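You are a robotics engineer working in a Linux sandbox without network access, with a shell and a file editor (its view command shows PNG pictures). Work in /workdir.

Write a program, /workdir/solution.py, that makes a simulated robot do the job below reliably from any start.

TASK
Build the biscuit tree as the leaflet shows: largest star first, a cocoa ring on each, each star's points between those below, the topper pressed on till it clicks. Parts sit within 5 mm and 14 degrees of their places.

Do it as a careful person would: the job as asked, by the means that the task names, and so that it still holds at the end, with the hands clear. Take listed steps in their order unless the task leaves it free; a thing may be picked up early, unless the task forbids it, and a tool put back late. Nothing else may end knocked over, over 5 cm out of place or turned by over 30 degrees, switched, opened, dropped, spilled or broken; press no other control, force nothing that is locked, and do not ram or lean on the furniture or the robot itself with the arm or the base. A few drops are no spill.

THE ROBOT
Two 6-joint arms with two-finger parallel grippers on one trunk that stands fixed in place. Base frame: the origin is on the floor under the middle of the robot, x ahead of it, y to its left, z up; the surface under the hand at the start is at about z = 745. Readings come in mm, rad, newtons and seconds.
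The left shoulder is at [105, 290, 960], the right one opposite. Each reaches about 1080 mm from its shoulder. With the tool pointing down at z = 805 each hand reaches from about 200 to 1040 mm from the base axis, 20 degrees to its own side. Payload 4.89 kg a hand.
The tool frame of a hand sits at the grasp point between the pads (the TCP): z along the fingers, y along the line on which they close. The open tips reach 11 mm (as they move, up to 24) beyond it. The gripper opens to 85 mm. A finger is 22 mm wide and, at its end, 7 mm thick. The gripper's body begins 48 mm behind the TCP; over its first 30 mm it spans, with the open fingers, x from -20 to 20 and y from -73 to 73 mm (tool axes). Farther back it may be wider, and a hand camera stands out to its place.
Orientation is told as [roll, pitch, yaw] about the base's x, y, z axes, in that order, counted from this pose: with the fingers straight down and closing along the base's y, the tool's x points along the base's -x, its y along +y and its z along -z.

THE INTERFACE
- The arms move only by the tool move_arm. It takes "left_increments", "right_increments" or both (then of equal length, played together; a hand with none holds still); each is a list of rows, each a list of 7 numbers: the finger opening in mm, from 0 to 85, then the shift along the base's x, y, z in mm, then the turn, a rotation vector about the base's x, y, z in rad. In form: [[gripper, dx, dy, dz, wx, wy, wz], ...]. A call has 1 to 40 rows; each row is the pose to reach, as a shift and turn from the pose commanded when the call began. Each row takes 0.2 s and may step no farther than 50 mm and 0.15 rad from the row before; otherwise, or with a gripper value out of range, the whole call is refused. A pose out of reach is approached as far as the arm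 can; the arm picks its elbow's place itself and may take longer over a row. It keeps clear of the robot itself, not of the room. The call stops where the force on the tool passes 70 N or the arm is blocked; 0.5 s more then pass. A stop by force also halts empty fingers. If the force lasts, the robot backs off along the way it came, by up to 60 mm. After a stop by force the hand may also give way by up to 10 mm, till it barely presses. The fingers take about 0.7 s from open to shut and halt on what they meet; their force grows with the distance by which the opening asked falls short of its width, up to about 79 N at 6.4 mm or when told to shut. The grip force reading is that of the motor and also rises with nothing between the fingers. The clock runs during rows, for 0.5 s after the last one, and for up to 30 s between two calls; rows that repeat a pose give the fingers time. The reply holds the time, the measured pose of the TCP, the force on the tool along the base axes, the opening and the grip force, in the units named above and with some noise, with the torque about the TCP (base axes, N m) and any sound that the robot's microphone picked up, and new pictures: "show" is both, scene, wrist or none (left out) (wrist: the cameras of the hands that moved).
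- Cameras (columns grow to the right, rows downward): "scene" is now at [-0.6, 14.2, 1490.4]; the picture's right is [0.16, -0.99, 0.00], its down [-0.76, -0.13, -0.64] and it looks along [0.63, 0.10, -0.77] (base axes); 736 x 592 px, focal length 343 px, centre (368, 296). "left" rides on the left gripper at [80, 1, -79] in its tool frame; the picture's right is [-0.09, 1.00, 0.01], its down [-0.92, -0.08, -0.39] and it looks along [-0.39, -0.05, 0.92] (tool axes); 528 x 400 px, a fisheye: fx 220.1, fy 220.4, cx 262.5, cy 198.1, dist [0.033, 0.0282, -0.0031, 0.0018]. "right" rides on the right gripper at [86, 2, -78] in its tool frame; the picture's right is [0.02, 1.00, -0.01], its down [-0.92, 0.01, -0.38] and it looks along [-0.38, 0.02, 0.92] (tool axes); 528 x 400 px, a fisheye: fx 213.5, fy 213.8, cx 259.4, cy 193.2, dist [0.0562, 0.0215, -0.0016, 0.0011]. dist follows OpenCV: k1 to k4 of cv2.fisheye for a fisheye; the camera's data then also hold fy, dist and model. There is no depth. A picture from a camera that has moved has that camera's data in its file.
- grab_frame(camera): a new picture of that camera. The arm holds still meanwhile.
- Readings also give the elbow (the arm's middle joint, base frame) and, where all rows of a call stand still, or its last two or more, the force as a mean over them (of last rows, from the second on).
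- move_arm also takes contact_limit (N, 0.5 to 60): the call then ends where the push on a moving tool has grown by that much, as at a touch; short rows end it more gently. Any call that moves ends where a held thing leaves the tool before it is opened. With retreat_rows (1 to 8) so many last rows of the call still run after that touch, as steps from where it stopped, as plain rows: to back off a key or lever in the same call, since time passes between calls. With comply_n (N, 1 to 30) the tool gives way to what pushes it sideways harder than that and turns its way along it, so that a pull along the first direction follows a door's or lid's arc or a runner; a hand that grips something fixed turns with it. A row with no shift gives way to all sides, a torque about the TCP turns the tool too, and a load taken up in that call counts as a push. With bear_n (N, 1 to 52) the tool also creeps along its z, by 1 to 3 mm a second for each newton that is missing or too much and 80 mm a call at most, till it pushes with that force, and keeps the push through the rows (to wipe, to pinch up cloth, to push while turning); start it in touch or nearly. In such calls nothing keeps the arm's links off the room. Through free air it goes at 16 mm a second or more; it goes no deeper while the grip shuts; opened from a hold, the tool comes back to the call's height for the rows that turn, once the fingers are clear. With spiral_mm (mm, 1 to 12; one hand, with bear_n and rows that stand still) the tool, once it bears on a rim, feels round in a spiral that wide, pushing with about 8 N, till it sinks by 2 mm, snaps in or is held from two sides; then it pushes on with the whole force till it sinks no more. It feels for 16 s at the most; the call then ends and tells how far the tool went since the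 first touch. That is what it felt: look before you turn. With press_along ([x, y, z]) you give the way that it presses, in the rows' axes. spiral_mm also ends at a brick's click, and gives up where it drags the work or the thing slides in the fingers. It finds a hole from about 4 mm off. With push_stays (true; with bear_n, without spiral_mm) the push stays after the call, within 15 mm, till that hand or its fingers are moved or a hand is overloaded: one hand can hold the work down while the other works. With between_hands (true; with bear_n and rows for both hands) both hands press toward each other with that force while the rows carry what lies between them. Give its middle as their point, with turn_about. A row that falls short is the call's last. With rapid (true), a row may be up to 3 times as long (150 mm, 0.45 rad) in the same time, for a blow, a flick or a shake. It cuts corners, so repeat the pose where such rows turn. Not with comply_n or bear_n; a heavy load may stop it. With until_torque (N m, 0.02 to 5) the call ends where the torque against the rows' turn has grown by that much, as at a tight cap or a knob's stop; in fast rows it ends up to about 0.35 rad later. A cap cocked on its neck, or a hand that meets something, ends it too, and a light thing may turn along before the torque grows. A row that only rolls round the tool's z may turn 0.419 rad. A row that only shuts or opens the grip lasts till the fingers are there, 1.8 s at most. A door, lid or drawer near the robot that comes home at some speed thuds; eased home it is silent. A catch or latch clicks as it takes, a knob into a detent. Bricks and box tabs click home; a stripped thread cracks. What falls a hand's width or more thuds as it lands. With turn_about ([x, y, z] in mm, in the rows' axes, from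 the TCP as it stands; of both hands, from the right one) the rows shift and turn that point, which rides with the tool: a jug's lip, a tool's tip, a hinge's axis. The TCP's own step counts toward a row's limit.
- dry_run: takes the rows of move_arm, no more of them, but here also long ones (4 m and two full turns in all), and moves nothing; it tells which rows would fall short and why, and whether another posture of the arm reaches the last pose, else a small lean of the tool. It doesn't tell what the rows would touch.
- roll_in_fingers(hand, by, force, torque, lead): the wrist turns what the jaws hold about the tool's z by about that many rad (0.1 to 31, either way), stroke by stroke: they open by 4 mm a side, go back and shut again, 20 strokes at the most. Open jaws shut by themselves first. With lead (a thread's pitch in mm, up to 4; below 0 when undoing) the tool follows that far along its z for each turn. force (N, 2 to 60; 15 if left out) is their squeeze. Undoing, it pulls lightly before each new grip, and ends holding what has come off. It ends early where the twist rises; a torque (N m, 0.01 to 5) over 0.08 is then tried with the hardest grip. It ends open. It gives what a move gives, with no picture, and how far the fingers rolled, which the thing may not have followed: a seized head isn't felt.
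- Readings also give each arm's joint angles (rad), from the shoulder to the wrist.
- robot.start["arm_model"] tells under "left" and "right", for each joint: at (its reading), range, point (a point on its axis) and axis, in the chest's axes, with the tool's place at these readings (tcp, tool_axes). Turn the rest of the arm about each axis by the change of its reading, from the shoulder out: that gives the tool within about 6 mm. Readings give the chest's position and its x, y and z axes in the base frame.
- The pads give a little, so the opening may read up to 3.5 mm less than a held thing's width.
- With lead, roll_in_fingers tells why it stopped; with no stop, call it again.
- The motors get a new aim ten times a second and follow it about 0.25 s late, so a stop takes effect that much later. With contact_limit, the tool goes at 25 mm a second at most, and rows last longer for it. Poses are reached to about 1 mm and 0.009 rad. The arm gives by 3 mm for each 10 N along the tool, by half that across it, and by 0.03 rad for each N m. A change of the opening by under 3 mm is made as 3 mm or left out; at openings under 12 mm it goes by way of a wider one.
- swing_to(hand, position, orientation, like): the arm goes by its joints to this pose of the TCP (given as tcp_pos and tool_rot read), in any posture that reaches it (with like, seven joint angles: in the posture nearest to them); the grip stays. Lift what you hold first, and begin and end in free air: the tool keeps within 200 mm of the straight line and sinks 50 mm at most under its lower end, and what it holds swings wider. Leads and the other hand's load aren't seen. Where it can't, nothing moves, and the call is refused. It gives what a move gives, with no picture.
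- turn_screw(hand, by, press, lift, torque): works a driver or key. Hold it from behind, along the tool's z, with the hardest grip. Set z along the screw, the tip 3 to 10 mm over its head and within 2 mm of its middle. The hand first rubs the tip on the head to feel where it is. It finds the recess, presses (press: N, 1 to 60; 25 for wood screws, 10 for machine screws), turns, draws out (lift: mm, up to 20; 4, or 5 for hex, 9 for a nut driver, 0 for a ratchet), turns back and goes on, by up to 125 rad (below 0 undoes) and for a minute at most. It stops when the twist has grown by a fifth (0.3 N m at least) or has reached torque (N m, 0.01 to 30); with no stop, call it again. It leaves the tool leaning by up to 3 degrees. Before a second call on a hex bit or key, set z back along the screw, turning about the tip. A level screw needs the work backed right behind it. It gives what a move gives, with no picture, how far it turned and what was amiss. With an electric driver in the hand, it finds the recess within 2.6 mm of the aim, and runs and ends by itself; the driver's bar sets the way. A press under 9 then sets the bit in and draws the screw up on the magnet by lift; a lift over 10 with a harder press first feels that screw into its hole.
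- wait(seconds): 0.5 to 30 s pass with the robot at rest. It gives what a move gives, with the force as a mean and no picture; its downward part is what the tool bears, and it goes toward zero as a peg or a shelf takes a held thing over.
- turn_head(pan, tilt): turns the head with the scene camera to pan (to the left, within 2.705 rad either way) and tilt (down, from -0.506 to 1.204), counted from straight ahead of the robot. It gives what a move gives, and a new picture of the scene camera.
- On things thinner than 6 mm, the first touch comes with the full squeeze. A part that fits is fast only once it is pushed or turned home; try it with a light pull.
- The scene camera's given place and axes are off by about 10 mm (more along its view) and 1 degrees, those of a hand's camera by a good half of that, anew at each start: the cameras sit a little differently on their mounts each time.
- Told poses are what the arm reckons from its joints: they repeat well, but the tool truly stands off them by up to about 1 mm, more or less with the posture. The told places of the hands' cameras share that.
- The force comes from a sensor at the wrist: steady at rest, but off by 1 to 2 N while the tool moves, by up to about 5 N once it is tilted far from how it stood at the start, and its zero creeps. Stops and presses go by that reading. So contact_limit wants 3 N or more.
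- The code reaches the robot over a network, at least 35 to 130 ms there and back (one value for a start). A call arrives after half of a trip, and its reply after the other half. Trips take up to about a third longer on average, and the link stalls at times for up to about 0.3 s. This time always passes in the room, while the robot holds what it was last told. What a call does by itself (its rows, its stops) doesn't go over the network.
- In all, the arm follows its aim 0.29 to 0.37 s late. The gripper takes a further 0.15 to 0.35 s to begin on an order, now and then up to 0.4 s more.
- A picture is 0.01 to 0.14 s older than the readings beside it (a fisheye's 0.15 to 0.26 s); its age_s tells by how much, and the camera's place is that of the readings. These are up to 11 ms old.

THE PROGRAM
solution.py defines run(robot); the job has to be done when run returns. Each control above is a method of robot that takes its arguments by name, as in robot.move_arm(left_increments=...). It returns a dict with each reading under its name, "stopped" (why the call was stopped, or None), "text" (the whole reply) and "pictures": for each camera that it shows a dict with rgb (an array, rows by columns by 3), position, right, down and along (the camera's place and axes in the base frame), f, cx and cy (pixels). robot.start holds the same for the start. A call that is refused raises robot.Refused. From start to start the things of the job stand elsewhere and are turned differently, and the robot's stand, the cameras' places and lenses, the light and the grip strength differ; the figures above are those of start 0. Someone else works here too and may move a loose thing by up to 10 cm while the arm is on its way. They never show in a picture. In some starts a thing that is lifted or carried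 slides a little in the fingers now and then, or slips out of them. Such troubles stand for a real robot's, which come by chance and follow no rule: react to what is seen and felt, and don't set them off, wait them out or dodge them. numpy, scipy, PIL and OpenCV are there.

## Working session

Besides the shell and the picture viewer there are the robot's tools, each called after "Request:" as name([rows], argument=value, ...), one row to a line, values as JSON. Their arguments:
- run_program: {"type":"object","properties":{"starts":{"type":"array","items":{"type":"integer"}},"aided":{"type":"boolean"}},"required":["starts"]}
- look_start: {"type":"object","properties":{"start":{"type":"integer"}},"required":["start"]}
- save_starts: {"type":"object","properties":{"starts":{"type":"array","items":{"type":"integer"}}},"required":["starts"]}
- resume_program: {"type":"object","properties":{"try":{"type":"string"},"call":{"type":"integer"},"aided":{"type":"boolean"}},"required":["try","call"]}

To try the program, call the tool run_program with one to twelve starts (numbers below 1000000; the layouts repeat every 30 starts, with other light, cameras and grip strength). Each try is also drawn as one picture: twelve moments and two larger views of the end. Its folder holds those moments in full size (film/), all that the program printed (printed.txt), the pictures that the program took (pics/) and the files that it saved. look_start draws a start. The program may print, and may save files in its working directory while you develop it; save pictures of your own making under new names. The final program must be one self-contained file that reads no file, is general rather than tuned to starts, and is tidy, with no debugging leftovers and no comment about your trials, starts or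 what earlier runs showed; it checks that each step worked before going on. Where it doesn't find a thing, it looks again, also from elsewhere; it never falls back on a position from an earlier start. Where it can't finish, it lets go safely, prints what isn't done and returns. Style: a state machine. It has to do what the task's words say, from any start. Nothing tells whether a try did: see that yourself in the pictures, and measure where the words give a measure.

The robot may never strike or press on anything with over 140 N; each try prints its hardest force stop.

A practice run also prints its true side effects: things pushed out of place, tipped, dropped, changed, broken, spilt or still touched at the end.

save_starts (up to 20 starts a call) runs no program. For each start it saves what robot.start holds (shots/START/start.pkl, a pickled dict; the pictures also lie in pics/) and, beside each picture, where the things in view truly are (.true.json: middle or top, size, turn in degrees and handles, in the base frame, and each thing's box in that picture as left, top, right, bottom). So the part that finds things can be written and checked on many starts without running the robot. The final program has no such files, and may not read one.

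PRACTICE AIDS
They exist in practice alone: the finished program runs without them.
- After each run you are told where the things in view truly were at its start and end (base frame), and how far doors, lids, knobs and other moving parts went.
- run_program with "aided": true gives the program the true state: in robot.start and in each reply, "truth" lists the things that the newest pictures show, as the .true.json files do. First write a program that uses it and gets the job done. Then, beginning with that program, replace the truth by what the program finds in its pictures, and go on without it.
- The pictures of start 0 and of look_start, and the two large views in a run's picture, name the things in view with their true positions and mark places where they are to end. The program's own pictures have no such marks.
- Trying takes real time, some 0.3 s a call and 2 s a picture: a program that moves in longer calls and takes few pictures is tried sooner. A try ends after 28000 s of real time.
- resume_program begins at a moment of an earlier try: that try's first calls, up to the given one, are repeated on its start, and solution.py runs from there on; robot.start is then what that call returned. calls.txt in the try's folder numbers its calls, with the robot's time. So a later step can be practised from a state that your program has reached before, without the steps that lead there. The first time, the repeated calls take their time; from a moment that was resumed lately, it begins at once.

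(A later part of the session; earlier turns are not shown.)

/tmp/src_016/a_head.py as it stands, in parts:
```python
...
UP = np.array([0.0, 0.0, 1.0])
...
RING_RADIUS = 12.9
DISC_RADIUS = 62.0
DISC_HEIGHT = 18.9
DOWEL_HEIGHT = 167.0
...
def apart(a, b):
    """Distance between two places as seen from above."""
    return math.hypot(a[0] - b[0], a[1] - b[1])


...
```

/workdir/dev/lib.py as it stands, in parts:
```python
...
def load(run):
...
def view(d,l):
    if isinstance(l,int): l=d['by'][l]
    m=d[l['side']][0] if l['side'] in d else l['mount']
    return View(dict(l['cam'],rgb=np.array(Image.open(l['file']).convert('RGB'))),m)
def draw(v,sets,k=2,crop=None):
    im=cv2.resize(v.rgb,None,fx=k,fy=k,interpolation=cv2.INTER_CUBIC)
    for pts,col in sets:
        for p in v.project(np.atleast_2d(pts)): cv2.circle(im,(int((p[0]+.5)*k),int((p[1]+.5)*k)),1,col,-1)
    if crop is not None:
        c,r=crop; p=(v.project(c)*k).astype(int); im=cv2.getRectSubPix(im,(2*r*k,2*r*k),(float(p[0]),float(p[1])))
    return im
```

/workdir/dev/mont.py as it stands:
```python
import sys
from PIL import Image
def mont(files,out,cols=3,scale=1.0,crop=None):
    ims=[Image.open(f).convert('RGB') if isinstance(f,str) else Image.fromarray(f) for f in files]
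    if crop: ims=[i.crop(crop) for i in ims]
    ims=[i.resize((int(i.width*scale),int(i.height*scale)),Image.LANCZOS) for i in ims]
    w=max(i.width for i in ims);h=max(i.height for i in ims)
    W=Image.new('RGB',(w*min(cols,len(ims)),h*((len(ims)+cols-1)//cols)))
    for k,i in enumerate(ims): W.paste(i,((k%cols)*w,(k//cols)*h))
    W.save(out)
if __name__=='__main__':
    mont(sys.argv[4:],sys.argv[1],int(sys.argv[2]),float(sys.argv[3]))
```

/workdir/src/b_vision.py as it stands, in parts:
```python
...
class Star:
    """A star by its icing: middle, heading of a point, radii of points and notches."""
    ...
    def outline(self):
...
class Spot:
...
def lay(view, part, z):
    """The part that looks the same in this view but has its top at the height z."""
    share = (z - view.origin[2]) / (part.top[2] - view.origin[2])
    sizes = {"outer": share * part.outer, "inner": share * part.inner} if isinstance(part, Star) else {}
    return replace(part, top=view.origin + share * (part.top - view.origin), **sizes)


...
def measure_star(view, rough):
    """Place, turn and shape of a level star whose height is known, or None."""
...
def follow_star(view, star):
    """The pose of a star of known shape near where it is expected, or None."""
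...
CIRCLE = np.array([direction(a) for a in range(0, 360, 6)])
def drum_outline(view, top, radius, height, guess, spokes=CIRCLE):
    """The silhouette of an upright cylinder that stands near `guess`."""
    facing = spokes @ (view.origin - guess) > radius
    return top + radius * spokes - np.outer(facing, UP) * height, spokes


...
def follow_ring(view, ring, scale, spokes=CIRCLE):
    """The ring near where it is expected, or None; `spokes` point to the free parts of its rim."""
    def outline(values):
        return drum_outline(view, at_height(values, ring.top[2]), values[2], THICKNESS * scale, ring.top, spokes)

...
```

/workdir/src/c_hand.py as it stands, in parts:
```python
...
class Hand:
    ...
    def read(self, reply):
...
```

```bash
cd /workdir && cat src/c_hand.py; cat dev/lib.py dev/hook.py dev/trace.py
```

```text
# ---------------------------------------------------------------- moving

FINGERS_DOWN = np.diag([-1.0, 1.0, -1.0])
WIDE_OPEN = 85.0
WRIST_LENGTH = 242.0
WRIST_OFFSET = 127.0
WRIST_LINK = 100.0
ARM_REACH = 785.0
MOST_ROLL = 167.0
ROOM_TO_FOLD = 370.0
LEAST_JAW_STEP = 3.2
MOST_BITE = 1.0


class Trouble(Exception):
    """A step did not go as it should."""


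def attitude(heading, lean):
    """Tool axes with the fingers leaning toward `heading` and the camera on top."""
    return Rotation.from_euler("yz", [lean, heading - 180], degrees=True).as_matrix() @ FINGERS_DOWN


def finger_corner(gap):
    """The lowest corner of the leaning fingers, in the tool frame."""
    return np.array([-11.0, 0.0, math.sqrt(57.15 ** 2 - (gap / 2 - 5.7) ** 2) - 32.7])


class Hand:
    def __init__(self, robot, side):
        self.robot, self.side = robot, side
        self.outward = 1 if side == "left" else -1
        self.foot = np.add(robot.start["chest position"], robot.start["arm_model"][side]["point"][0])
        self.mount = np.zeros(6)
        self.opening = WIDE_OPEN
        self.clicked = False
        self.read(robot.start)
        self.aimed_place, self.aimed_axes = self.place, self.axes
        self.heading, self.lean = (bearing(self.axes[:, 1]) + 90) % 360, 0.0

    def read(self, reply):
        self.place = np.array(reply[f"{self.side}_tcp_pos"], float)
        self.axes = Rotation.from_euler("xyz", reply[f"{self.side}_tool_rot"]).as_matrix() @ FINGERS_DOWN
        self.force = np.array(reply[f"{self.side}_wrist_force"], float)
        self.gap = reply[f"{self.side}_finger_gap"]
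        self.squeeze = reply[f"{self.side}_grasp_force"]
        self.stopped = reply["stopped"]
        heard = " ".join(line for line in reply["text"].splitlines() if line.startswith("heard"))
        self.clicked |= "snap" in heard or "click" in heard

    @property
    def holds(self):
        return self.squeeze > 0.6

    def send(self, rows, **options):
        rows = [[float(value) for value in row] for row in rows]
        self.read(self.robot.move_arm(**{f"{self.side}_increments": rows}, **options))

    def inward(self, turn):
        """The heading that is turned by `turn` from straight ahead toward the other arm."""
        return 180 + self.outward * (180 - turn)

    def posture(self, place, heading, lean):
        """Where the forearm would end, and a measure of how far the pose strains the arm's limits."""
        along = attitude(heading, lean)[:, 2]
        wrist = place - WRIST_LENGTH * along
        radius = max(apart(wrist, self.foot), WRIST_OFFSET)
        swing = bearing(wrist - self.foot) + self.outward * math.degrees(math.asin(WRIST_OFFSET / radius))
        across = direction(swing + 90)
        link = np.cross(along, across)
        forearm = wrist - WRIST_LINK * link / np.linalg.norm(link) + self.outward * WRIST_OFFSET * across
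        folded = ROOM_TO_FOLD - radius
        stretched = 5 * (np.linalg.norm(forearm - self.foot) - ARM_REACH)
        twisted = 20 * (abs(heading - swing - 180) - MOST_ROLL)
        return forearm, sum(max(0.0, excess) for excess in (folded, stretched, twisted))

    def go(self, place, heading=None, lean=None, pace=45.0, **options):
        """Moves along a line, easing in and out; `pace` is the longest step. False if it was stopped."""
        shift = place - self.aimed_place
        begin = np.array([self.heading, self.lean])
        end = np.array([self.heading if heading is None else heading, self.lean if lean is None else lean])
        count = min(39, math.ceil(1.5 * max(np.linalg.norm(shift) / pace, np.linalg.norm(end - begin) / 7.0, 0.1)))
        rows = []
        for time in np.arange(1, count + 1) / count:
            share = time * time * (3 - 2 * time)
            turn = Rotation.from_matrix(attitude(*(begin + share * (end - begin))) @ self.aimed_axes.T)
            rows.append([self.opening, *(share * shift), *turn.as_rotvec()])
        self.send(rows + rows[-1:], **options)
        miss = self.place - place
        if not self.stopped and np.linalg.norm(miss) < 3:
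            self.aimed_place, self.aimed_axes = place + 0.2 * miss, attitude(*end)
            self.heading, self.lean = end
            return True
        self.aimed_place = self.place
        if np.linalg.norm(end - begin) > 0.1 or not self.stopped:
            self.aimed_axes = self.axes
            self.heading = (bearing(self.axes[:, 1]) + 90) % 360
            self.lean = math.degrees(math.atan2(self.axes[2, 0], -self.axes[2, 2]))
        if not options:
            raise Trouble(f"the {self.side} hand did not get where it was sent")
        return False

    def set_opening(self, opening, rows=1):
        self.opening = min(max(opening, 0.0), WIDE_OPEN)
        self.send([[self.opening, 0, 0, 0, 0, 0, 0]] * rows)

    def pinch(self, width, margin, squeeze):
        """Closes on a brittle thing in steps finer than the jaws make in one go. False if nothing is there.

        It starts `margin` wider than `width` and ends at the grip force `squeeze`. The jaws are
        never asked for more than MOST_BITE under what they read, so weak ones settle for less.
        """
        opening = width + margin
        for _ in range(60):
            self.set_opening(opening + MOST_BITE + LEAST_JAW_STEP)
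            self.set_opening(opening, rows=3)
            if self.stopped:
                continue
            bite_left = MOST_BITE - (self.gap - opening)
            if bite_left < 0.25 and self.squeeze > 1.2:
                squeeze *= 0.88
            if self.squeeze >= squeeze:
                return True
            if self.gap < width - margin - 2:
                break
            if bite_left > 0.12:
                opening -= np.clip(bite_left - 0.3, 0.12, 0.6)
            elif self.squeeze < 0.3:
                opening -= 0.02
        return False

    def press(self, most):
        """Pushes down harder and harder till something clicks, and eases off again."""
        depth = 0.0
        while not self.clicked and self.force[2] < most and depth < most:
            self.send([[self.opening, 0, 0, -1.0, 0, 0, 0]] * 2)
            depth += 1.0
        self.send([[self.opening, 0, 0, depth, 0, 0, 0]] * 2)

    def look(self):
        return View(self.robot.grab_frame(camera=self.side)["pictures"][self.side], self.mount)
import sys,pickle,json,time,glob,os
from PIL import Image
exec(''.join(open(f).read() for f in sorted(glob.glob('/workdir/src/*.py'))))
np.set_printoptions(suppress=True,precision=2,linewidth=200)
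sys.path.insert(0,'/workdir/dev')
from mont import mont
def load(run):
    d=pickle.load(open(f'/workdir/runs/{run}/log.pkl','rb'))
    files=sorted(glob.glob(f'/workdir/runs/{run}/pics/*.png'),key=lambda f:int(os.path.basename(f).split('_')[0]))
    files=[f for f in files if not os.path.basename(f).startswith('000_') and 'scene' not in f]
    pos={f:json.load(open(f[:-3]+'json'))['position'] for f in files}
    for l in d['log']:
        l['file']=next((f for f in files if np.allclose(pos[f],l['cam']['position'],atol=0.06)),None)
        if l['file']: files=files[files.index(l['file'])+1:]
    d['by']={l['n']:l for l in d['log']}
    return d
def view(d,l):
    if isinstance(l,int): l=d['by'][l]
    m=d[l['side']][0] if l['side'] in d else l['mount']
    return View(dict(l['cam'],rgb=np.array(Image.open(l['file']).convert('RGB'))),m)
def draw(v,sets,k=2,crop=None):
    im=cv2.resize(v.rgb,None,fx=k,fy=k,interpolation=cv2.INTER_CUBIC)
    for pts,col in sets:
        for p in v.project(np.atleast_2d(pts)): cv2.circle(im,(int((p[0]+.5)*k),int((p[1]+.5)*k)),1,col,-1)
    if crop is not None:
        c,r=crop; p=(v.project(c)*k).astype(int); im=cv2.getRectSubPix(im,(2*r*k,2*r*k),(float(p[0]),float(p[1])))
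    return im

# ================= dev hooks
import pickle, time, traceback
np.set_printoptions(suppress=True, precision=2, linewidth=200)
LOG=[]; OUT=open('out.txt','w'); STATE={'clock':0,'truth':None,'n':0}
def dbg(*a): print('%6.1f #%d'%(STATE['clock'],STATE['n']),*[round(float(x),2) if isinstance(x,(float,np.floating)) else x for x in a],file=OUT,flush=True)
class Spy:
    def __init__(s,r): s._r=r; s.start=r.start; s.Refused=r.Refused
    def __getattr__(s,k):
        f=getattr(s._r,k)
        def g(**kw):
            r=f(**kw); STATE['n']+=1
            STATE['clock']=r.get('clock',STATE['clock'])
            if r.get('truth'): STATE['truth']=r['truth']
            h=[l for l in r.get('text','').splitlines() if l.startswith('heard')]
            if r.get('stopped') or h: dbg('   !!',k,r.get('stopped'),h)
            STATE['text']=r.get('text')
            return r
        return g
_look=Hand.look
def look(self):
    import sys
    STATE['truth']=None
    v=_look(self)
    LOG.append(dict(n=STATE['n'],tag=sys._getframe(1).f_code.co_name,side=self.side,mount=self.mount.copy(),place=self.place.copy(),axes=self.axes.copy(),gap=self.gap,truth=STATE['truth'],cam={k:x for k,x in v.picture.items() if k!='rgb'}))
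    return v
Hand.look=look
_go=Hand.go
ERR=[]
def go(self,place,heading=None,lean=None,**kw):
    h=self.heading if heading is None else heading; l=self.lean if lean is None else lean; d=np.linalg.norm(place-self.place)
    r=_go(self,place,heading,lean,**kw)
    ERR.append((d,*(self.place-place),*np.degrees(Rotation.from_matrix(self.axes@attitude(h,l).T).as_rotvec())))
    if np.linalg.norm(self.place-place)>1.5: dbg('   go error',self.side,self.place-place,self.force)
    return r
Hand.go=go
def save(**kw): pickle.dump(dict(log=LOG,err=ERR,**kw),open('log.pkl','wb'))
def tr(p):
    T=STATE['truth']
    if not T or p is None: return ''
    kind='star bis' if isinstance(p,Star) else 'ring'
    c=[t for t in T if kind in t['name']]
    if not c: return ''
    t=min(c,key=lambda t:np.linalg.norm(np.array(t['centre'])+UP*4.3-p.top))
    return 'TRUE d=%s dyaw=%.0f tilt=%s'%(np.round(np.array(t['centre'])+UP*4.3-p.top,1),wrap(t['yaw']+30-p.yaw,60) if kind!='ring' else wrap(t['yaw']-p.yaw,45),t['tilt'])
def short(p): return None if p is None else '%s %s yaw %.1f sl %s'%(type(p).__name__,np.round(p.top,1),p.yaw%60,np.round(p.slope,1))
def wrapm(cls,name,after):
    f=getattr(cls,name)
    def g(self,*a,**k):
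        pre=self.carried() if name=='see_held' else None
        if name.upper() in State.__members__: STATE['state']=name
        try: r=f(self,*a,**k)
        except Trouble as e:
            if name.upper() in State.__members__: dbg('TROUBLE',name,self.stacked,e,self.hand.side,self.hand.place,'h',self.hand.heading,'gf',self.hand.squeeze)
            raise
        after(self,r,a,pre); return r
    setattr(cls,name,g)
def _held(b,r,a,pre):
    big=np.linalg.norm(r.top-pre.top)>2.5 or abs(r.yaw-pre.yaw)>4 or np.abs(r.slope).max()>4
    dbg('  SLID' if big else '  held','d',np.round(r.top-pre.top,1),'dyaw',r.yaw-pre.yaw,'sl',np.round(r.slope,1),'gf',b.hand.squeeze,tr(r))
wrapm(Builder,'see_held',_held)
AFTER=dict(
 survey=lambda b,r: dbg('survey scale %.3f'%b.scale,'rack',b.rack_z,'yaw',b.table_yaw,'disc',b.disc,len(b.loose)),
 choose=lambda b,r: dbg('CHOOSE',b.stacked,short(b.part)),
 locate=lambda b,r: dbg('  located',short(b.part),tr(b.part)),
 aim=lambda b,r: dbg('  aim',b.hand.side,'h',b.hand.heading,'disc',b.disc),
 check=lambda b,r: dbg('  check' if r is State.CHOOSE else '  RECHECK',r.name,tr(replace(b.part,top=b.seat-UP*THICKNESS*b.scale)) if b.part else ''),
 search=lambda b,r: dbg('SEARCHED',len(b.loose),'of',18-b.stacked,[short(p) for p in b.loose if min(np.linalg.norm(p.top-q) for q in b.posts)>4]),
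 recover=lambda b,r: dbg('RECOVER ->',r.name),
 set_topper=lambda b,r: dbg('  set foot-tip',b.hand.place+b.hand.axes@b.held-b.tip),
 finish=lambda b,r: dbg('FINISH',b.stacked,b.topper_home))
for st in State:
    if st is not State.END: wrapm(Builder,st.name.lower(),lambda b,r,a,pre,n=st.name.lower(): AFTER.get(n,lambda b,r:0)(b,r))
wrapm(Builder,'see_topper',lambda b,r,a,pre: dbg('  topper',r and (r.foot-UP*b.level(BOARD_HEIGHT),r.axis)))

_press=Hand.press
def press(self,most):
    rec=[]; send=self.send
    def spy(rows): send(rows); rec.append('%.1f:%.0f'%(self.place[2]-B.tip[2],self.force[2]))
    self.send=spy; _press(self,most); del self.send; dbg('  press',self.clicked,self.gap,' '.join(rec[:1]+rec[-4:]))
Hand.press=press
JAW=[]
wrapm(Hand,'set_opening',lambda h,r,a,pre: JAW.append((h.opening,h.gap,h.squeeze)))
_pinch=Hand.pinch
def pinch(self,width,**k):
    JAW.clear(); r=_pinch(self,width,**k)
    dbg('  pinch',B.stacked,self.side,'h %.0f w %.1f'%(self.heading,width),' '.join('%+.2f/%+.1f:%.1f'%(o-width,g-width,f) for o,g,f in JAW[1::2] if f>0.25),r); return r
Hand.pinch=pinch
B=None
_look2=Hand.look
def look2(self):
    v=_look2(self); LOG[-1]['tag']=STATE.get('state')
    p=B.carried() if B.taken_at and isinstance(B.held,tuple) else B.part
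    LOG[-1].update(k=B.stacked,disc=B.disc,heading=self.heading,lean=self.lean,part=p and (type(p).__name__,dict(vars(p))))
    return v
Hand.look=look2
def run(robot):
    global B
    B=Builder(Spy(robot))
    try: B.run()
    except Exception: dbg(traceback.format_exc()); dbg('FAIL',traceback.format_exc().splitlines()[-1]); print('exception')
    save(scale=B.scale,rack=B.rack_z,**{h.side:(h.mount,B.rack_z) for h in B.hands})
```

```bash
cd /workdir && cat > dev/t20.py <<'E'
exec(open('dev/lib.py').read())
ims=[]
for run,ns in (('019_start37',(558,584,662)),('019_start38',(218,)),('019_start39',(291,))):
    d=load(run)
    for n in ns:
        l=d['by'][n]; v=view(d,l)
        t,vs=l['part']; p=globals()[t](**vs)
        print(run,n,t,vs,d['scale'])
        if t=='Star':
            f=follow_star(v,p); print(' follow',f)
            sets=[(p.outline()[0],(255,0,0))]
            if f:
                r=replace(p,top=lay(v,f,p.top[2]).top,yaw=f.yaw)
                m=measure_star(v,r); print(' meas',m, m and m.size, p.size)
                sets.append((f.outline()[0],(0,0,255)))
        else:
            sets=[(p.top+RING_RADIUS*d['scale']*CIRCLE,(255,0,0))]
            print(follow_ring(v,p,d['scale']))
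        ims.append(draw(v,sets,3,(p.top,90)))
mont(ims,'v/a.png',3)
E
python3 dev/t20.py; grep -n -B3 -A12 "TROUBLE locate" runs/019_start37/out.txt | tail -40
```

```text
019_start37 558 Star {'top': array([ 670.26, -307.63,  784.05]), 'yaw': np.float64(22.528725107799954), 'outer': np.float64(23.108303612417224), 'inner': np.float64(12.807916914044249), 'slope': (0.0, 0.0)} 0.9755531432597068
 follow Star(top=array([ 670.67, -307.77,  786.57]), yaw=np.float64(22.554723628537623), outer=np.float64(23.108303612417224), inner=np.float64(12.807916914044249), slope=(np.float64(-2.0343538397403607), np.float64(-0.0055442283888850604)))
 meas Star(top=array([ 670.79, -307.73,  784.05]), yaw=np.float64(22.6185849052663), outer=np.float64(25.744363304442807), inner=np.float64(12.536314605304284), slope=(0.0, 0.0)) 17.964950255921835 17.203756354132327
019_start37 584 Star {'top': array([ 670.88, -306.92,  784.03]), 'yaw': np.float64(22.773824089520083), 'outer': np.float64(21.88404909057092), 'inner': np.float64(12.99985578472293), 'slope': (0.0, 0.0)} 0.9755531432597068
 follow Star(top=array([ 670.69, -307.8 ,  787.8 ]), yaw=np.float64(22.62624148785006), outer=np.float64(21.88404909057092), inner=np.float64(12.99985578472293), slope=(np.float64(-1.5939138872684986), np.float64(0.9230364949732394)))
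 meas Star(top=array([ 670.87, -307.94,  784.03]), yaw=np.float64(22.561297564127372), outer=np.float64(25.91010436719167), inner=np.float64(12.547592345680693), slope=(0.0, 0.0)) 18.030791087291817 16.8668160054949
019_start37 662 Star {'top': array([ 670.5 , -307.17,  784.03]), 'yaw': np.float64(22.45497375914433), 'outer': np.float64(21.432189452226286), 'inner': np.float64(13.099815321246572), 'slope': (0.0, 0.0)} 0.9755531432597068
 follow Star(top=array([ 670.72, -307.95,  788.51]), yaw=np.float64(22.839942594627523), outer=np.float64(21.432189452226286), inner=np.float64(13.099815321246572), slope=(np.float64(0.1062427855953911), np.float64(0.1488485692537722)))
 meas Star(top=array([ 670.65, -307.74,  784.03]), yaw=np.float64(22.719844161881756), outer=np.float64(26.043257784938334), inner=np.float64(12.567797331191102), slope=(0.0, 0.0)) 18.091610920121788 16.755826561352713
019_start38 218 Ring {'top': array([728.35,  -0.33, 784.79]), 'yaw': np.float64(9.591112882251792), 'slope': (0.0, 0.0)} 1.0140959652214128
None
019_start39 291 Ring {'top': array([ 858.86, -168.94,  783.42]), 'yaw': np.float64(-8.591398904683203), 'slope': (0.0, 0.0)} 1.015758704882382
None
122- 912.3 #548   aim left h 281.17 disc [609.89  19.57 757.3 ]
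123- 921.7 #553   check CHOOSE 
124- 921.7 #553 CHOOSE 14 Star [ 670.3 -307.6  784. ] yaw 22.5 sl [0. 0.]
125: 929.2 #558 TROUBLE locate 14 the biscuit is not where it was right [ 678.2 -326.   836.7] h 112.53 gf 0.1
126- 934.6 #561 RECOVER -> INSPECT
127- 938.9 #565   RECHECK SEARCH 
128- 978.5 #580 SEARCHED 4 of 4 []
129- 978.5 #580 CHOOSE 14 Star [ 670.9 -306.9  784. ] yaw 22.8 sl [0. 0.]
130: 995.2 #584 TROUBLE locate 14 the biscuit is not where it was right [ 659.  -322.4  836.4] h 52.77 gf 0.1
131-1000.7 #587 RECOVER -> INSPECT
132-1005.0 #591   RECHECK SEARCH 
133-1044.3 #606 SEARCHED 4 of 4 []
134-1044.3 #606 CHOOSE 14 Star [ 670.5 -307.3  784. ] yaw 22.8 sl [0. 0.]
135:1060.6 #610 TROUBLE locate 14 the biscuit is not where it was right [ 678.4 -325.4  837. ] h 112.77 gf 0.0
136-1066.1 #613 RECOVER -> INSPECT
137-1070.4 #617   RECHECK SEARCH 
138-1110.9 #632 SEARCHED 4 of 4 []
139-1110.9 #632 CHOOSE 14 Star [ 671.2 -307.2  784. ] yaw 22.8 sl [0. 0.]
140:1127.9 #636 TROUBLE locate 14 the biscuit is not where it was right [ 658.8 -322.9  836.8] h 52.76 gf 0.1
141-1133.4 #639 RECOVER -> INSPECT
142-1137.7 #643   RECHECK SEARCH 
143-1176.5 #658 SEARCHED 4 of 4 []
144-1176.5 #658 CHOOSE 14 Star [ 670.5 -307.2  784. ] yaw 22.5 sl [0. 0.]
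145:1195.0 #662 TROUBLE locate 14 the biscuit is not where it was right [ 690.5 -310.   836.8] h 172.45 gf 0.0
146-1200.4 #665 RECOVER -> INSPECT
147-1206.3 #669   RECHECK SEARCH 
148-1246.2 #684 SEARCHED 4 of 4 []
149-1246.2 #684 CHOOSE 14 Star [ 670.8 -307.4  784. ] yaw 22.5 sl [0. 0.]
150-1261.7 #688   located Star [ 670.7 -307.6  784. ] yaw 22.6 sl [0. 0.] 
151-1314.5 #722   pinch 14 right h 113 w 48.7 -0.31/-0.2:1.5 True
152-1316.2 #724   held d [ 0.2 -0.2  1. ] dyaw -0.09 sl [-0.2 -1.1] gf 0.8 
153-1323.5 #728   held d [0.1 0.3 0.3] dyaw 0.2 sl [-0.4 -0.6] gf 1.0 
154-1325.9 #730   held d [ 0.3 -0.1 -0.1] dyaw 0.18 sl [-2.1 -1. ] gf 0.9 
155-1327.1 #732   held d [ 0.  -0.1  0.1] dyaw -0.28 sl [-1.3 -0.9] gf 1.5 
156-1327.1 #732   aim right h 65.88 disc [610.18  21.43 757.3 ]
157-1330.5 #734   held d [0.1 0.1 0.1] dyaw -0.02 sl [-1.2 -0.6] gf 1.2 
```

View /workdir/v/a.png

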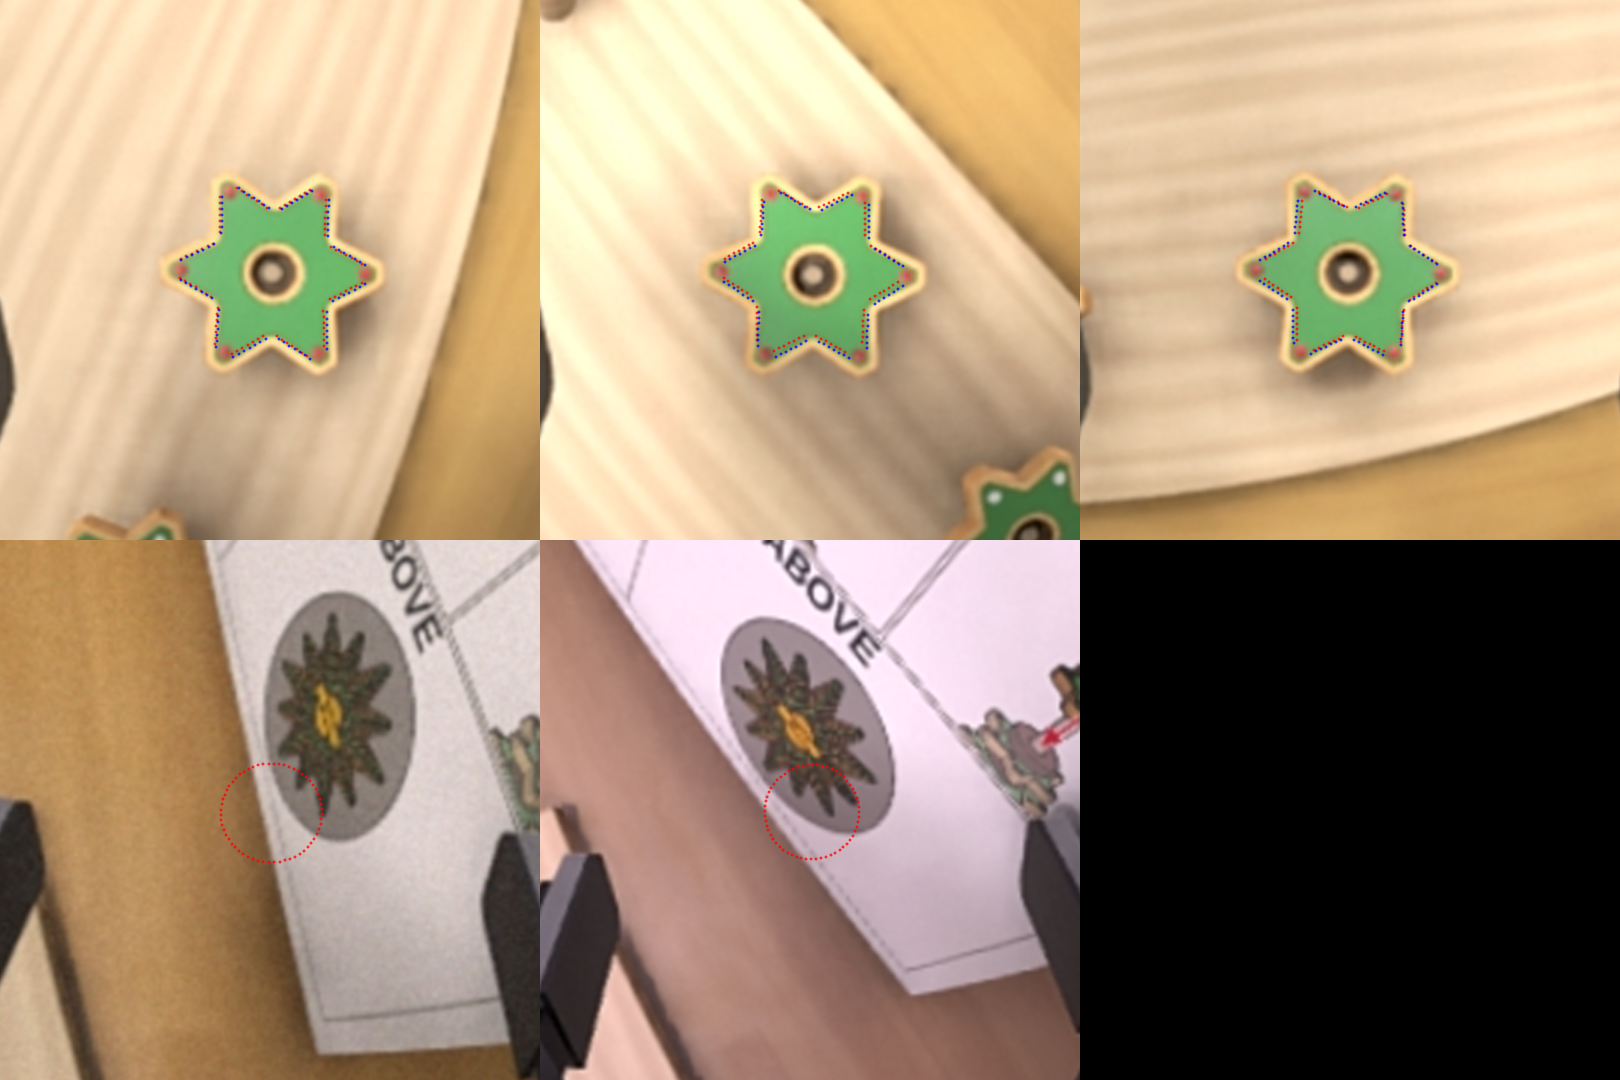

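```bash
cd /workdir && cat > dev/t21.py <<'E'
exec(open('dev/lib.py').read())
from multiprocessing import Pool
def girth(s,t): 
    t=math.radians(t); return s.outer*s.inner*.5/(s.outer*math.sin(t)+s.inner*math.sin(math.radians(30)-t))
def one(run):
    d=load(run); out=[]
    L=[l for l in d['log'] if l['tag']=='locate' and l['part'][0]=='Star' and apart(l['place'],l['part'][1]['top'])<80]
    for l in L:
        v=view(d,l); p=Star(**l['part'][1]); f=follow_star(v,p)
        m=f and measure_star(v,replace(p,top=lay(v,f,p.top[2]).top,yaw=f.yaw))
        if m: out.append((run,l['k']//2,d['scale'],p.outer,p.inner,m.outer,m.inner))
    return out
runs=[os.path.basename(r) for r in sorted(glob.glob('runs/019_*')+glob.glob('runs/018_*')+glob.glob('runs/016_*')+glob.glob('runs/015_*')) if os.path.exists(r+'/log.pkl')]
def safe(r):
    try: return one(r)
    except Exception as e: print(r,e); return []
R=sum(Pool(8).map(safe,runs),[])
pickle.dump(R,open('v/sizes.pkl','wb'))
print(len(R))
for name,f in [('size',lambda s:s.size)]+[('g%d'%t,lambda s,t=t:girth(s,t)) for t in (12,15,18,20,22,25)]:
    print(name)
    for w,(a,b) in (('far',(3,4)),('near',(5,6))):
        print('  ',w,' '.join('%.2f(%.2f,%+.2f,%+.2f)'%(np.mean(x),np.std(x),x.min()-x.mean(),x.max()-x.mean()) for x in (np.array([f(Star(0,0,r[a],r[b]))/r[2] for r in R if r[1]==k]) for k in range(9))))
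for w,(a,b) in (('far',(3,4)),('near',(5,6))):
    for c in (a,b): print(w,' '.join('%.2f(%.2f)'%(np.mean(x),np.std(x)) for x in (np.array([r[c]/r[2] for r in R if r[1]==k]) for k in range(9))))
E
nproc; python3 dev/t21.py
```

```text
2
196
size
   far 31.96(0.26,-0.54,+0.46) 29.96(0.28,-0.66,+0.42) 27.93(0.23,-0.49,+0.41) 25.73(0.20,-0.40,+0.41) 23.68(0.17,-0.38,+0.42) 21.76(0.21,-0.36,+0.31) 19.80(0.25,-0.70,+0.34) 17.75(0.45,-0.78,+0.71) 16.03(0.32,-0.73,+0.43)
   near 32.32(0.21,-0.34,+0.48) 30.29(0.24,-0.35,+0.46) 28.18(0.27,-0.72,+0.45) 26.14(0.15,-0.30,+0.26) 24.12(0.18,-0.29,+0.33) 22.07(0.18,-0.27,+0.39) 20.16(0.12,-0.25,+0.26) 18.46(0.18,-0.40,+0.31) 16.24(0.10,-0.13,+0.23)
g12
   far 30.37(0.25,-0.55,+0.42) 28.58(0.27,-0.59,+0.39) 26.75(0.22,-0.45,+0.40) 24.74(0.21,-0.41,+0.44) 22.88(0.17,-0.42,+0.39) 21.14(0.20,-0.35,+0.31) 19.31(0.23,-0.63,+0.29) 17.39(0.37,-0.67,+0.55) 15.75(0.29,-0.67,+0.41)
   near 30.71(0.20,-0.34,+0.45) 28.88(0.23,-0.35,+0.41) 26.98(0.25,-0.64,+0.42) 25.13(0.15,-0.30,+0.24) 23.30(0.17,-0.29,+0.32) 21.41(0.18,-0.27,+0.37) 19.63(0.11,-0.24,+0.24) 17.96(0.15,-0.32,+0.28) 15.94(0.09,-0.12,+0.20)
g15
   far 27.72(0.23,-0.52,+0.37) 26.15(0.24,-0.52,+0.37) 24.54(0.20,-0.39,+0.36) 22.78(0.21,-0.39,+0.45) 21.14(0.17,-0.44,+0.36) 19.63(0.18,-0.33,+0.29) 18.02(0.19,-0.52,+0.22) 16.37(0.22,-0.43,+0.30) 14.88(0.21,-0.46,+0.34)
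   near 28.03(0.19,-0.32,+0.41) 26.42(0.21,-0.34,+0.37) 24.75(0.22,-0.56,+0.38) 23.12(0.14,-0.28,+0.21) 21.52(0.16,-0.27,+0.30) 19.86(0.17,-0.26,+0.34) 18.29(0.11,-0.22,+0.21) 16.72(0.12,-0.26,+0.24) 15.03(0.09,-0.11,+0.17)
g18
   far 25.56(0.21,-0.49,+0.34) 24.16(0.23,-0.47,+0.35) 22.73(0.19,-0.35,+0.34) 21.16(0.21,-0.41,+0.44) 19.70(0.16,-0.44,+0.32) 18.37(0.17,-0.31,+0.28) 16.94(0.17,-0.44,+0.18) 15.50(0.11,-0.23,+0.18) 14.15(0.15,-0.30,+0.29)
   near 25.84(0.17,-0.31,+0.38) 24.41(0.20,-0.32,+0.34) 22.92(0.20,-0.49,+0.35) 21.47(0.14,-0.27,+0.19) 20.04(0.15,-0.27,+0.28) 18.57(0.16,-0.24,+0.31) 17.16(0.10,-0.20,+0.19) 15.67(0.10,-0.27,+0.21) 14.25(0.08,-0.13,+0.17)
g20
   far 24.34(0.20,-0.48,+0.32) 23.03(0.22,-0.44,+0.34) 21.70(0.18,-0.34,+0.32) 20.23(0.21,-0.44,+0.44) 18.87(0.16,-0.45,+0.31) 17.65(0.16,-0.30,+0.27) 16.31(0.16,-0.39,+0.17) 14.99(0.08,-0.19,+0.15) 13.72(0.13,-0.21,+0.26)
   near 24.59(0.17,-0.30,+0.36) 23.27(0.19,-0.31,+0.33) 21.87(0.19,-0.45,+0.33) 20.52(0.13,-0.27,+0.17) 19.19(0.14,-0.27,+0.26) 17.83(0.15,-0.24,+0.30) 16.51(0.10,-0.19,+0.18) 15.07(0.10,-0.28,+0.19) 13.80(0.08,-0.14,+0.16)
g22
   far 23.25(0.20,-0.47,+0.31) 22.02(0.21,-0.41,+0.33) 20.77(0.18,-0.33,+0.31) 19.40(0.21,-0.46,+0.44) 18.13(0.16,-0.45,+0.29) 17.00(0.16,-0.30,+0.26) 15.75(0.15,-0.35,+0.18) 14.53(0.10,-0.21,+0.24) 13.33(0.13,-0.20,+0.29)
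   near 23.49(0.16,-0.29,+0.34) 22.25(0.18,-0.30,+0.32) 20.94(0.18,-0.42,+0.31) 19.68(0.13,-0.26,+0.16) 18.43(0.14,-0.26,+0.25) 17.16(0.14,-0.23,+0.28) 15.92(0.10,-0.18,+0.17) 14.53(0.10,-0.28,+0.21) 13.39(0.08,-0.15,+0.16)
g25
   far 21.83(0.19,-0.45,+0.30) 20.71(0.20,-0.37,+0.32) 19.57(0.17,-0.31,+0.29) 18.31(0.21,-0.49,+0.44) 17.16(0.15,-0.45,+0.27) 16.14(0.15,-0.30,+0.25) 15.00(0.14,-0.29,+0.20) 13.92(0.16,-0.31,+0.36) 12.81(0.14,-0.21,+0.40)
   near 22.06(0.15,-0.27,+0.32) 20.92(0.17,-0.29,+0.30) 19.72(0.17,-0.38,+0.29) 18.57(0.13,-0.26,+0.16) 17.44(0.13,-0.26,+0.24) 16.28(0.14,-0.22,+0.27) 15.15(0.09,-0.17,+0.17) 13.82(0.10,-0.29,+0.25) 12.84(0.09,-0.17,+0.16)
far 51.22(0.44) 47.35(0.52) 43.44(0.37) 39.28(0.34) 35.39(0.29) 31.62(0.37) 28.03(0.57) 24.11(1.67) 21.25(0.99)
far 19.94(0.17) 18.95(0.18) 17.95(0.16) 16.85(0.20) 15.84(0.15) 14.97(0.14) 13.99(0.13) 13.10(0.26) 12.10(0.18)
near 51.86(0.35) 47.92(0.41) 43.90(0.48) 40.01(0.21) 36.16(0.30) 32.27(0.29) 28.84(0.18) 26.52(0.58) 21.80(0.21)
near 20.14(0.14) 19.14(0.16) 18.09(0.16) 17.08(0.12) 16.10(0.12) 15.09(0.13) 14.10(0.09) 12.85(0.12) 12.10(0.09)
```

```bash
cd /workdir && grep -n -B14 -A14 "TROUBLE aim" runs/019_start32/out.txt; grep -n -B6 -A6 "SLID" runs/019_start32/out.txt; head -3 runs/019_start32/out.txt; grep -E "aim|SLID|!!" runs/019_start33/out.txt; grep -h survey runs/019_*/out.txt
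```

```text
68- 593.5 #341   held d [-0.8  0.2  0. ] dyaw 0.0 sl [ 0. -0.] gf 3.1 
69- 595.7 #343   held d [-0.   0.2  0. ] dyaw 0.0 sl [ 0. -0.] gf 3.5 
70- 595.7 #343   aim right h 97.68 disc [639.4   64.78 772.88]
71- 607.9 #348   check CHOOSE 
72- 607.9 #348 CHOOSE 8 Star [ 655.7 -264.5  801. ] yaw 34.7 sl [0. 0.]
73- 614.6 #352   located Star [ 655.8 -264.1  801. ] yaw 34.7 sl [0. 0.] 
74- 657.4 #380   pinch 8 right h 95 w 68.4 -1.19/-1.6:0.4 -2.27/-1.6:3.1 True
75- 659.0 #382   held d [-0.  -0.3  0.3] dyaw 0.1 sl [-0.1  0.3] gf 3.0 
76- 666.2 #386   held d [ 0.  -0.1 -0.4] dyaw -0.09 sl [-0.4  0.3] gf 2.8 
77- 668.9 #388   held d [ 0.3 -0.1  0.2] dyaw -0.05 sl [-0.7  0.2] gf 2.6 
78- 670.1 #390   held d [ 0.  -0.1  0. ] dyaw -0.04 sl [-0.6  0.6] gf 2.1 
79- 671.3 #392   held d [-0.3  0.1  0.1] dyaw 0.43 sl [-0.5  0.3] gf 2.7 
80- 672.5 #394   held d [ 0.2 -0.1 -0.3] dyaw -0.03 sl [-0.4 -0. ] gf 2.8 
81- 673.7 #396   held d [-0.  0. -0.] dyaw -0.06 sl [-0.4 -0.1] gf 2.4 
82: 673.7 #396 TROUBLE aim 8 the biscuit does not stay over the dowel right [633.7  45.3 972.2] h 72.36 gf 2.4
83- 675.4 #397 RECOVER -> AIM
84- 678.4 #400   held d [-0.1  0.2  0.2] dyaw -0.07 sl [-0.4  0.3] gf 2.4 
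85- 681.0 #402   held d [ 0.1 -0.2  0.1] dyaw -0.1 sl [-0.7 -0.1] gf 2.1 
86- 681.0 #402   aim right h 72.5 disc [639.47  64.92 772.88]
87- 684.2 #404   held d [-0.1  0.3 -0.4] dyaw 0.1 sl [-0.5  0.2] gf 2.5 
88- 694.9 #409   check CHOOSE 
89- 694.9 #409 CHOOSE 9 Ring [432.8 376.1 802.2] yaw 8.7 sl [0. 0.]
90- 703.2 #414   located Ring [432.3 375.6 802.2] yaw 8.7 sl [0. 0.] 
91- 728.2 #430   pinch 9 left h 256 w 26.8 -1.55/-0.9:2.9 True
92- 729.9 #432   held d [-0.   0.1  0. ] dyaw 0.0 sl [0. 0.] gf 2.9 
93- 736.6 #436   held d [0.1 0.2 0. ] dyaw 0.0 sl [-0.2  0.1] gf 3.0 
94- 738.8 #438   held d [ 0.1 -0.3  0. ] dyaw 0.0 sl [-0.2  0.1] gf 2.6 
95- 740.0 #440   held d [ 0.1 -0.   0. ] dyaw 0.0 sl [-0.2  0.1] gf 2.2 
96- 740.0 #440   aim left h 287.68 disc [639.87  64.25 772.88]
56- 499.6 #284   held d [ 0.2 -0.9 -2.1] dyaw -1.18 sl [2.8 1.9] gf 2.6 
57- 534.0 #307   pinch 6 left h 300 w 44.7 -0.34/-0.3:0.9 -0.94/-0.3:0.7 -1.06/-0.3:3.5 -1.18/-0.3:1.1 -1.30/-0.3:3.3 -1.30/-0.3:1.4 -1.30/-0.3:3.8 True
58- 537.9 #309   held d [ 0.6 -1.2  0.1] dyaw -0.97 sl [ 0.1 -0.2] gf 3.6 
59- 545.1 #313   held d [-0.2  0.1  0.1] dyaw -0.43 sl [-0.5  0.6] gf 3.9 
60- 547.7 #315   held d [-0.  -0.1 -0.6] dyaw 0.09 sl [ 0.3 -0.1] gf 4.0 
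61- 547.7 #315   aim left h 302.73 disc [639.74  64.46 772.88]
62: 551.0 #317   SLID d [-0.5  0.5  3.8] dyaw -0.08 sl [-3.7 -2.4] gf 4.0 
63- 562.5 #322   check CHOOSE 
64- 562.5 #322 CHOOSE 7 Ring [ 557.  -288.8  801. ] yaw 16.7 sl [0. 0.]
65- 572.0 #327   located Ring [ 556.8 -289.   801. ] yaw 16.7 sl [0. 0.] 
66- 585.0 #335   pinch 7 right h 84 w 26.8 +0.65/+1.3:3.7 True
67- 586.7 #337   held d [ 1.  -0.2  0. ] dyaw 0.0 sl [-0.1 -0. ] gf 3.3 
68- 593.5 #341   held d [-0.8  0.2  0. ] dyaw 0.0 sl [ 0. -0.] gf 3.1 
  50.8 #27 survey scale 1.052 rack 801.72 yaw 12.68 disc [645.68  54.97 772.88] 17
  50.8 #27 CHOOSE 0 Star [538.3 336.7 802.2] yaw 0.8 sl [0. 0.]
  69.5 #33   located Star [538.1 336.7 802.2] yaw 0.9 sl [0. 0.] 
  98.0 #50   aim left h 280.68 disc [596.24 185.47 760.69]
 152.4 #82   aim right h 80.59 disc [594.73 184.21 760.69]
 205.4 #110   aim left h 249.65 disc [595.   185.17 760.69]
 263.2 #144   aim right h 80.59 disc [594.6  184.71 760.69]
 319.4 #176   aim left h 253.69 disc [591.74 186.32 760.69]
 369.3 #207   aim left h 270.59 disc [590.96 186.95 760.69]
 431.6 #243   aim right h 85.98 disc [591.12 187.47 760.69]
 485.1 #276   aim right h 80.59 disc [590.94 188.06 760.69]
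 539.7 #309   aim right h 86.1 disc [590.63 187.68 760.69]
 594.2 #343   aim left h 270.59 disc [590.14 189.03 760.69]
 648.9 #376   aim left h 295.39 disc [588.22 189.31 760.69]
 656.7 #379    !! move_arm stopped in row 18 (left hand): the force on the tool changed by as much as was asked; the commanded pose now lies on the row's line, as far along as the tool got []
 699.2 #408   aim right h 80.59 disc [588.04 189.85 760.69]
 765.3 #451   aim right h 85.52 disc [588.25 189.32 760.69]
 818.7 #485   aim left h 270.59 disc [587.35 190.15 760.69]
 906.9 #541   aim right h 55.83 disc [586.74 190.49 760.69]
 957.8 #574   aim right h 80.59 disc [586.76 190.43 760.69]
1029.2 #619   SLID d [-0.1  0.3  1.5] dyaw -0.26 sl [-3.2  4.6] gf 2.4 
1032.9 #623   aim right h 85.26 disc [586.7  190.75 760.69]
1083.0 #655   aim left h 270.59 disc [585.93 191.41 760.69]
1160.8 #697    !! move_arm stopped in row 29 (right hand): the force on the tool changed by as much as was asked; the commanded pose now lies on the row's line, as far along as the tool got []
1167.2 #702    !! move_arm stopped in row 7 (right hand): the force on the tool changed by as much as was asked; the commanded pose now lies on the row's line, as far along as the tool got []
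1178.1 #712    !! move_arm None ['heard: snap']
  52.4 #28 survey scale 1.001 rack 790.66 yaw 8.96 disc [571.74 151.84 763.23] 18
  52.4 #27 survey scale 1.026 rack 790.45 yaw 4.63 disc [601.42  72.02 762.33] 18
  50.8 #27 survey scale 1.052 rack 801.72 yaw 12.68 disc [645.68  54.97 772.88] 17
  51.2 #27 survey scale 0.957 rack 786.92 yaw -4.41 disc [594.01 180.85 760.69] 18
  52.1 #27 survey scale 1.031 rack 800.2 yaw 3.68 disc [615.55 -23.16 771.94] 18
  52.4 #29 survey scale 1.036 rack 790.43 yaw -7.14 disc [584.71 -47.75 762.04] 18
  52.1 #28 survey scale 1.005 rack 801.44 yaw 8.73 disc [666.18 -66.87 773.91] 18
  53.0 #29 survey scale 0.976 rack 784.03 yaw 6.17 disc [610.    21.84 757.3 ] 18
  52.2 #29 survey scale 1.014 rack 784.98 yaw 5.12 disc [509.51 167.79 757.19] 19
  50.8 #28 survey scale 1.016 rack 782.84 yaw -5.81 disc [642.2   41.18 755.01] 19
  53.4 #28 survey scale 0.988 rack 786.69 yaw 8.32 disc [640.59  68.24 759.61] 18
  50.3 #27 survey scale 0.975 rack 794.46 yaw 10.33 disc [617.78 -87.12 767.74] 18
```

```bash
cd /workdir && cat > dev/t22.py <<'E'
exec(open('dev/lib.py').read())
R=pickle.load(open('v/sizes.pkl','rb'))
def girth(s,t): 
    t=math.radians(t); return s.outer*s.inner*.5/(s.outer*math.sin(t)+s.inner*math.sin(math.radians(30)-t))
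for name,f,step in [('size',lambda s:s.size,2.0),('g20',lambda s:girth(s,20),1.33),('g22',lambda s:girth(s,22),1.25),('inner',lambda s:s.inner,1.0),('pow',lambda s:s.inner**.8*s.outer**.2,1.31)]:
    x=np.array([(f(Star(0,0,r[5],r[6]))-f(Star(0,0,r[3],r[4])))/r[2]/step for r in R]); print(name,x.mean().round(2),x.std().round(2),np.sort(x)[[0,1,2,-3,-2,-1]])
d=load('019_start33'); ims=[]
s=d['scale']
for k in (3,4,9,10):
    L=[l for l in d['log'] if l['k']==k and l['tag'] in('aim','check')]
    for l in (L[0],L[-2],L[-1]):
        v=view(d,l); disc=L[-1]['disc']; tip=disc+UP*DOWEL_HEIGHT*s
        first=l is L[0]
        ims.append(cv2.resize(draw(v,[(drum_outline(v,disc,DISC_RADIUS*s,DISC_HEIGHT*s,disc)[0],(255,0,0)),(tip+3.5*CIRCLE[::5],(0,0,255))],2 if first else 4,(disc+UP*60 if first else tip if l is L[-2] else disc+UP*60,120 if l is not L[-2] else 60)),(400,400)))
mont(ims,'v/a.png',3)
E
python3 dev/t22.py
```

```text
size 0.19 0.15 [-0.11 -0.08 -0.07  0.64  0.68  0.7 ]
g20 0.15 0.13 [-0.14 -0.07 -0.07  0.56  0.61  0.61]
g22 0.14 0.14 [-0.15 -0.09 -0.08  0.58  0.63  0.64]
inner 0.1 0.22 [-0.62 -0.57 -0.55  0.64  0.71  0.76]
pow 0.15 0.13 [-0.14 -0.07 -0.07  0.56  0.6   0.61]
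```

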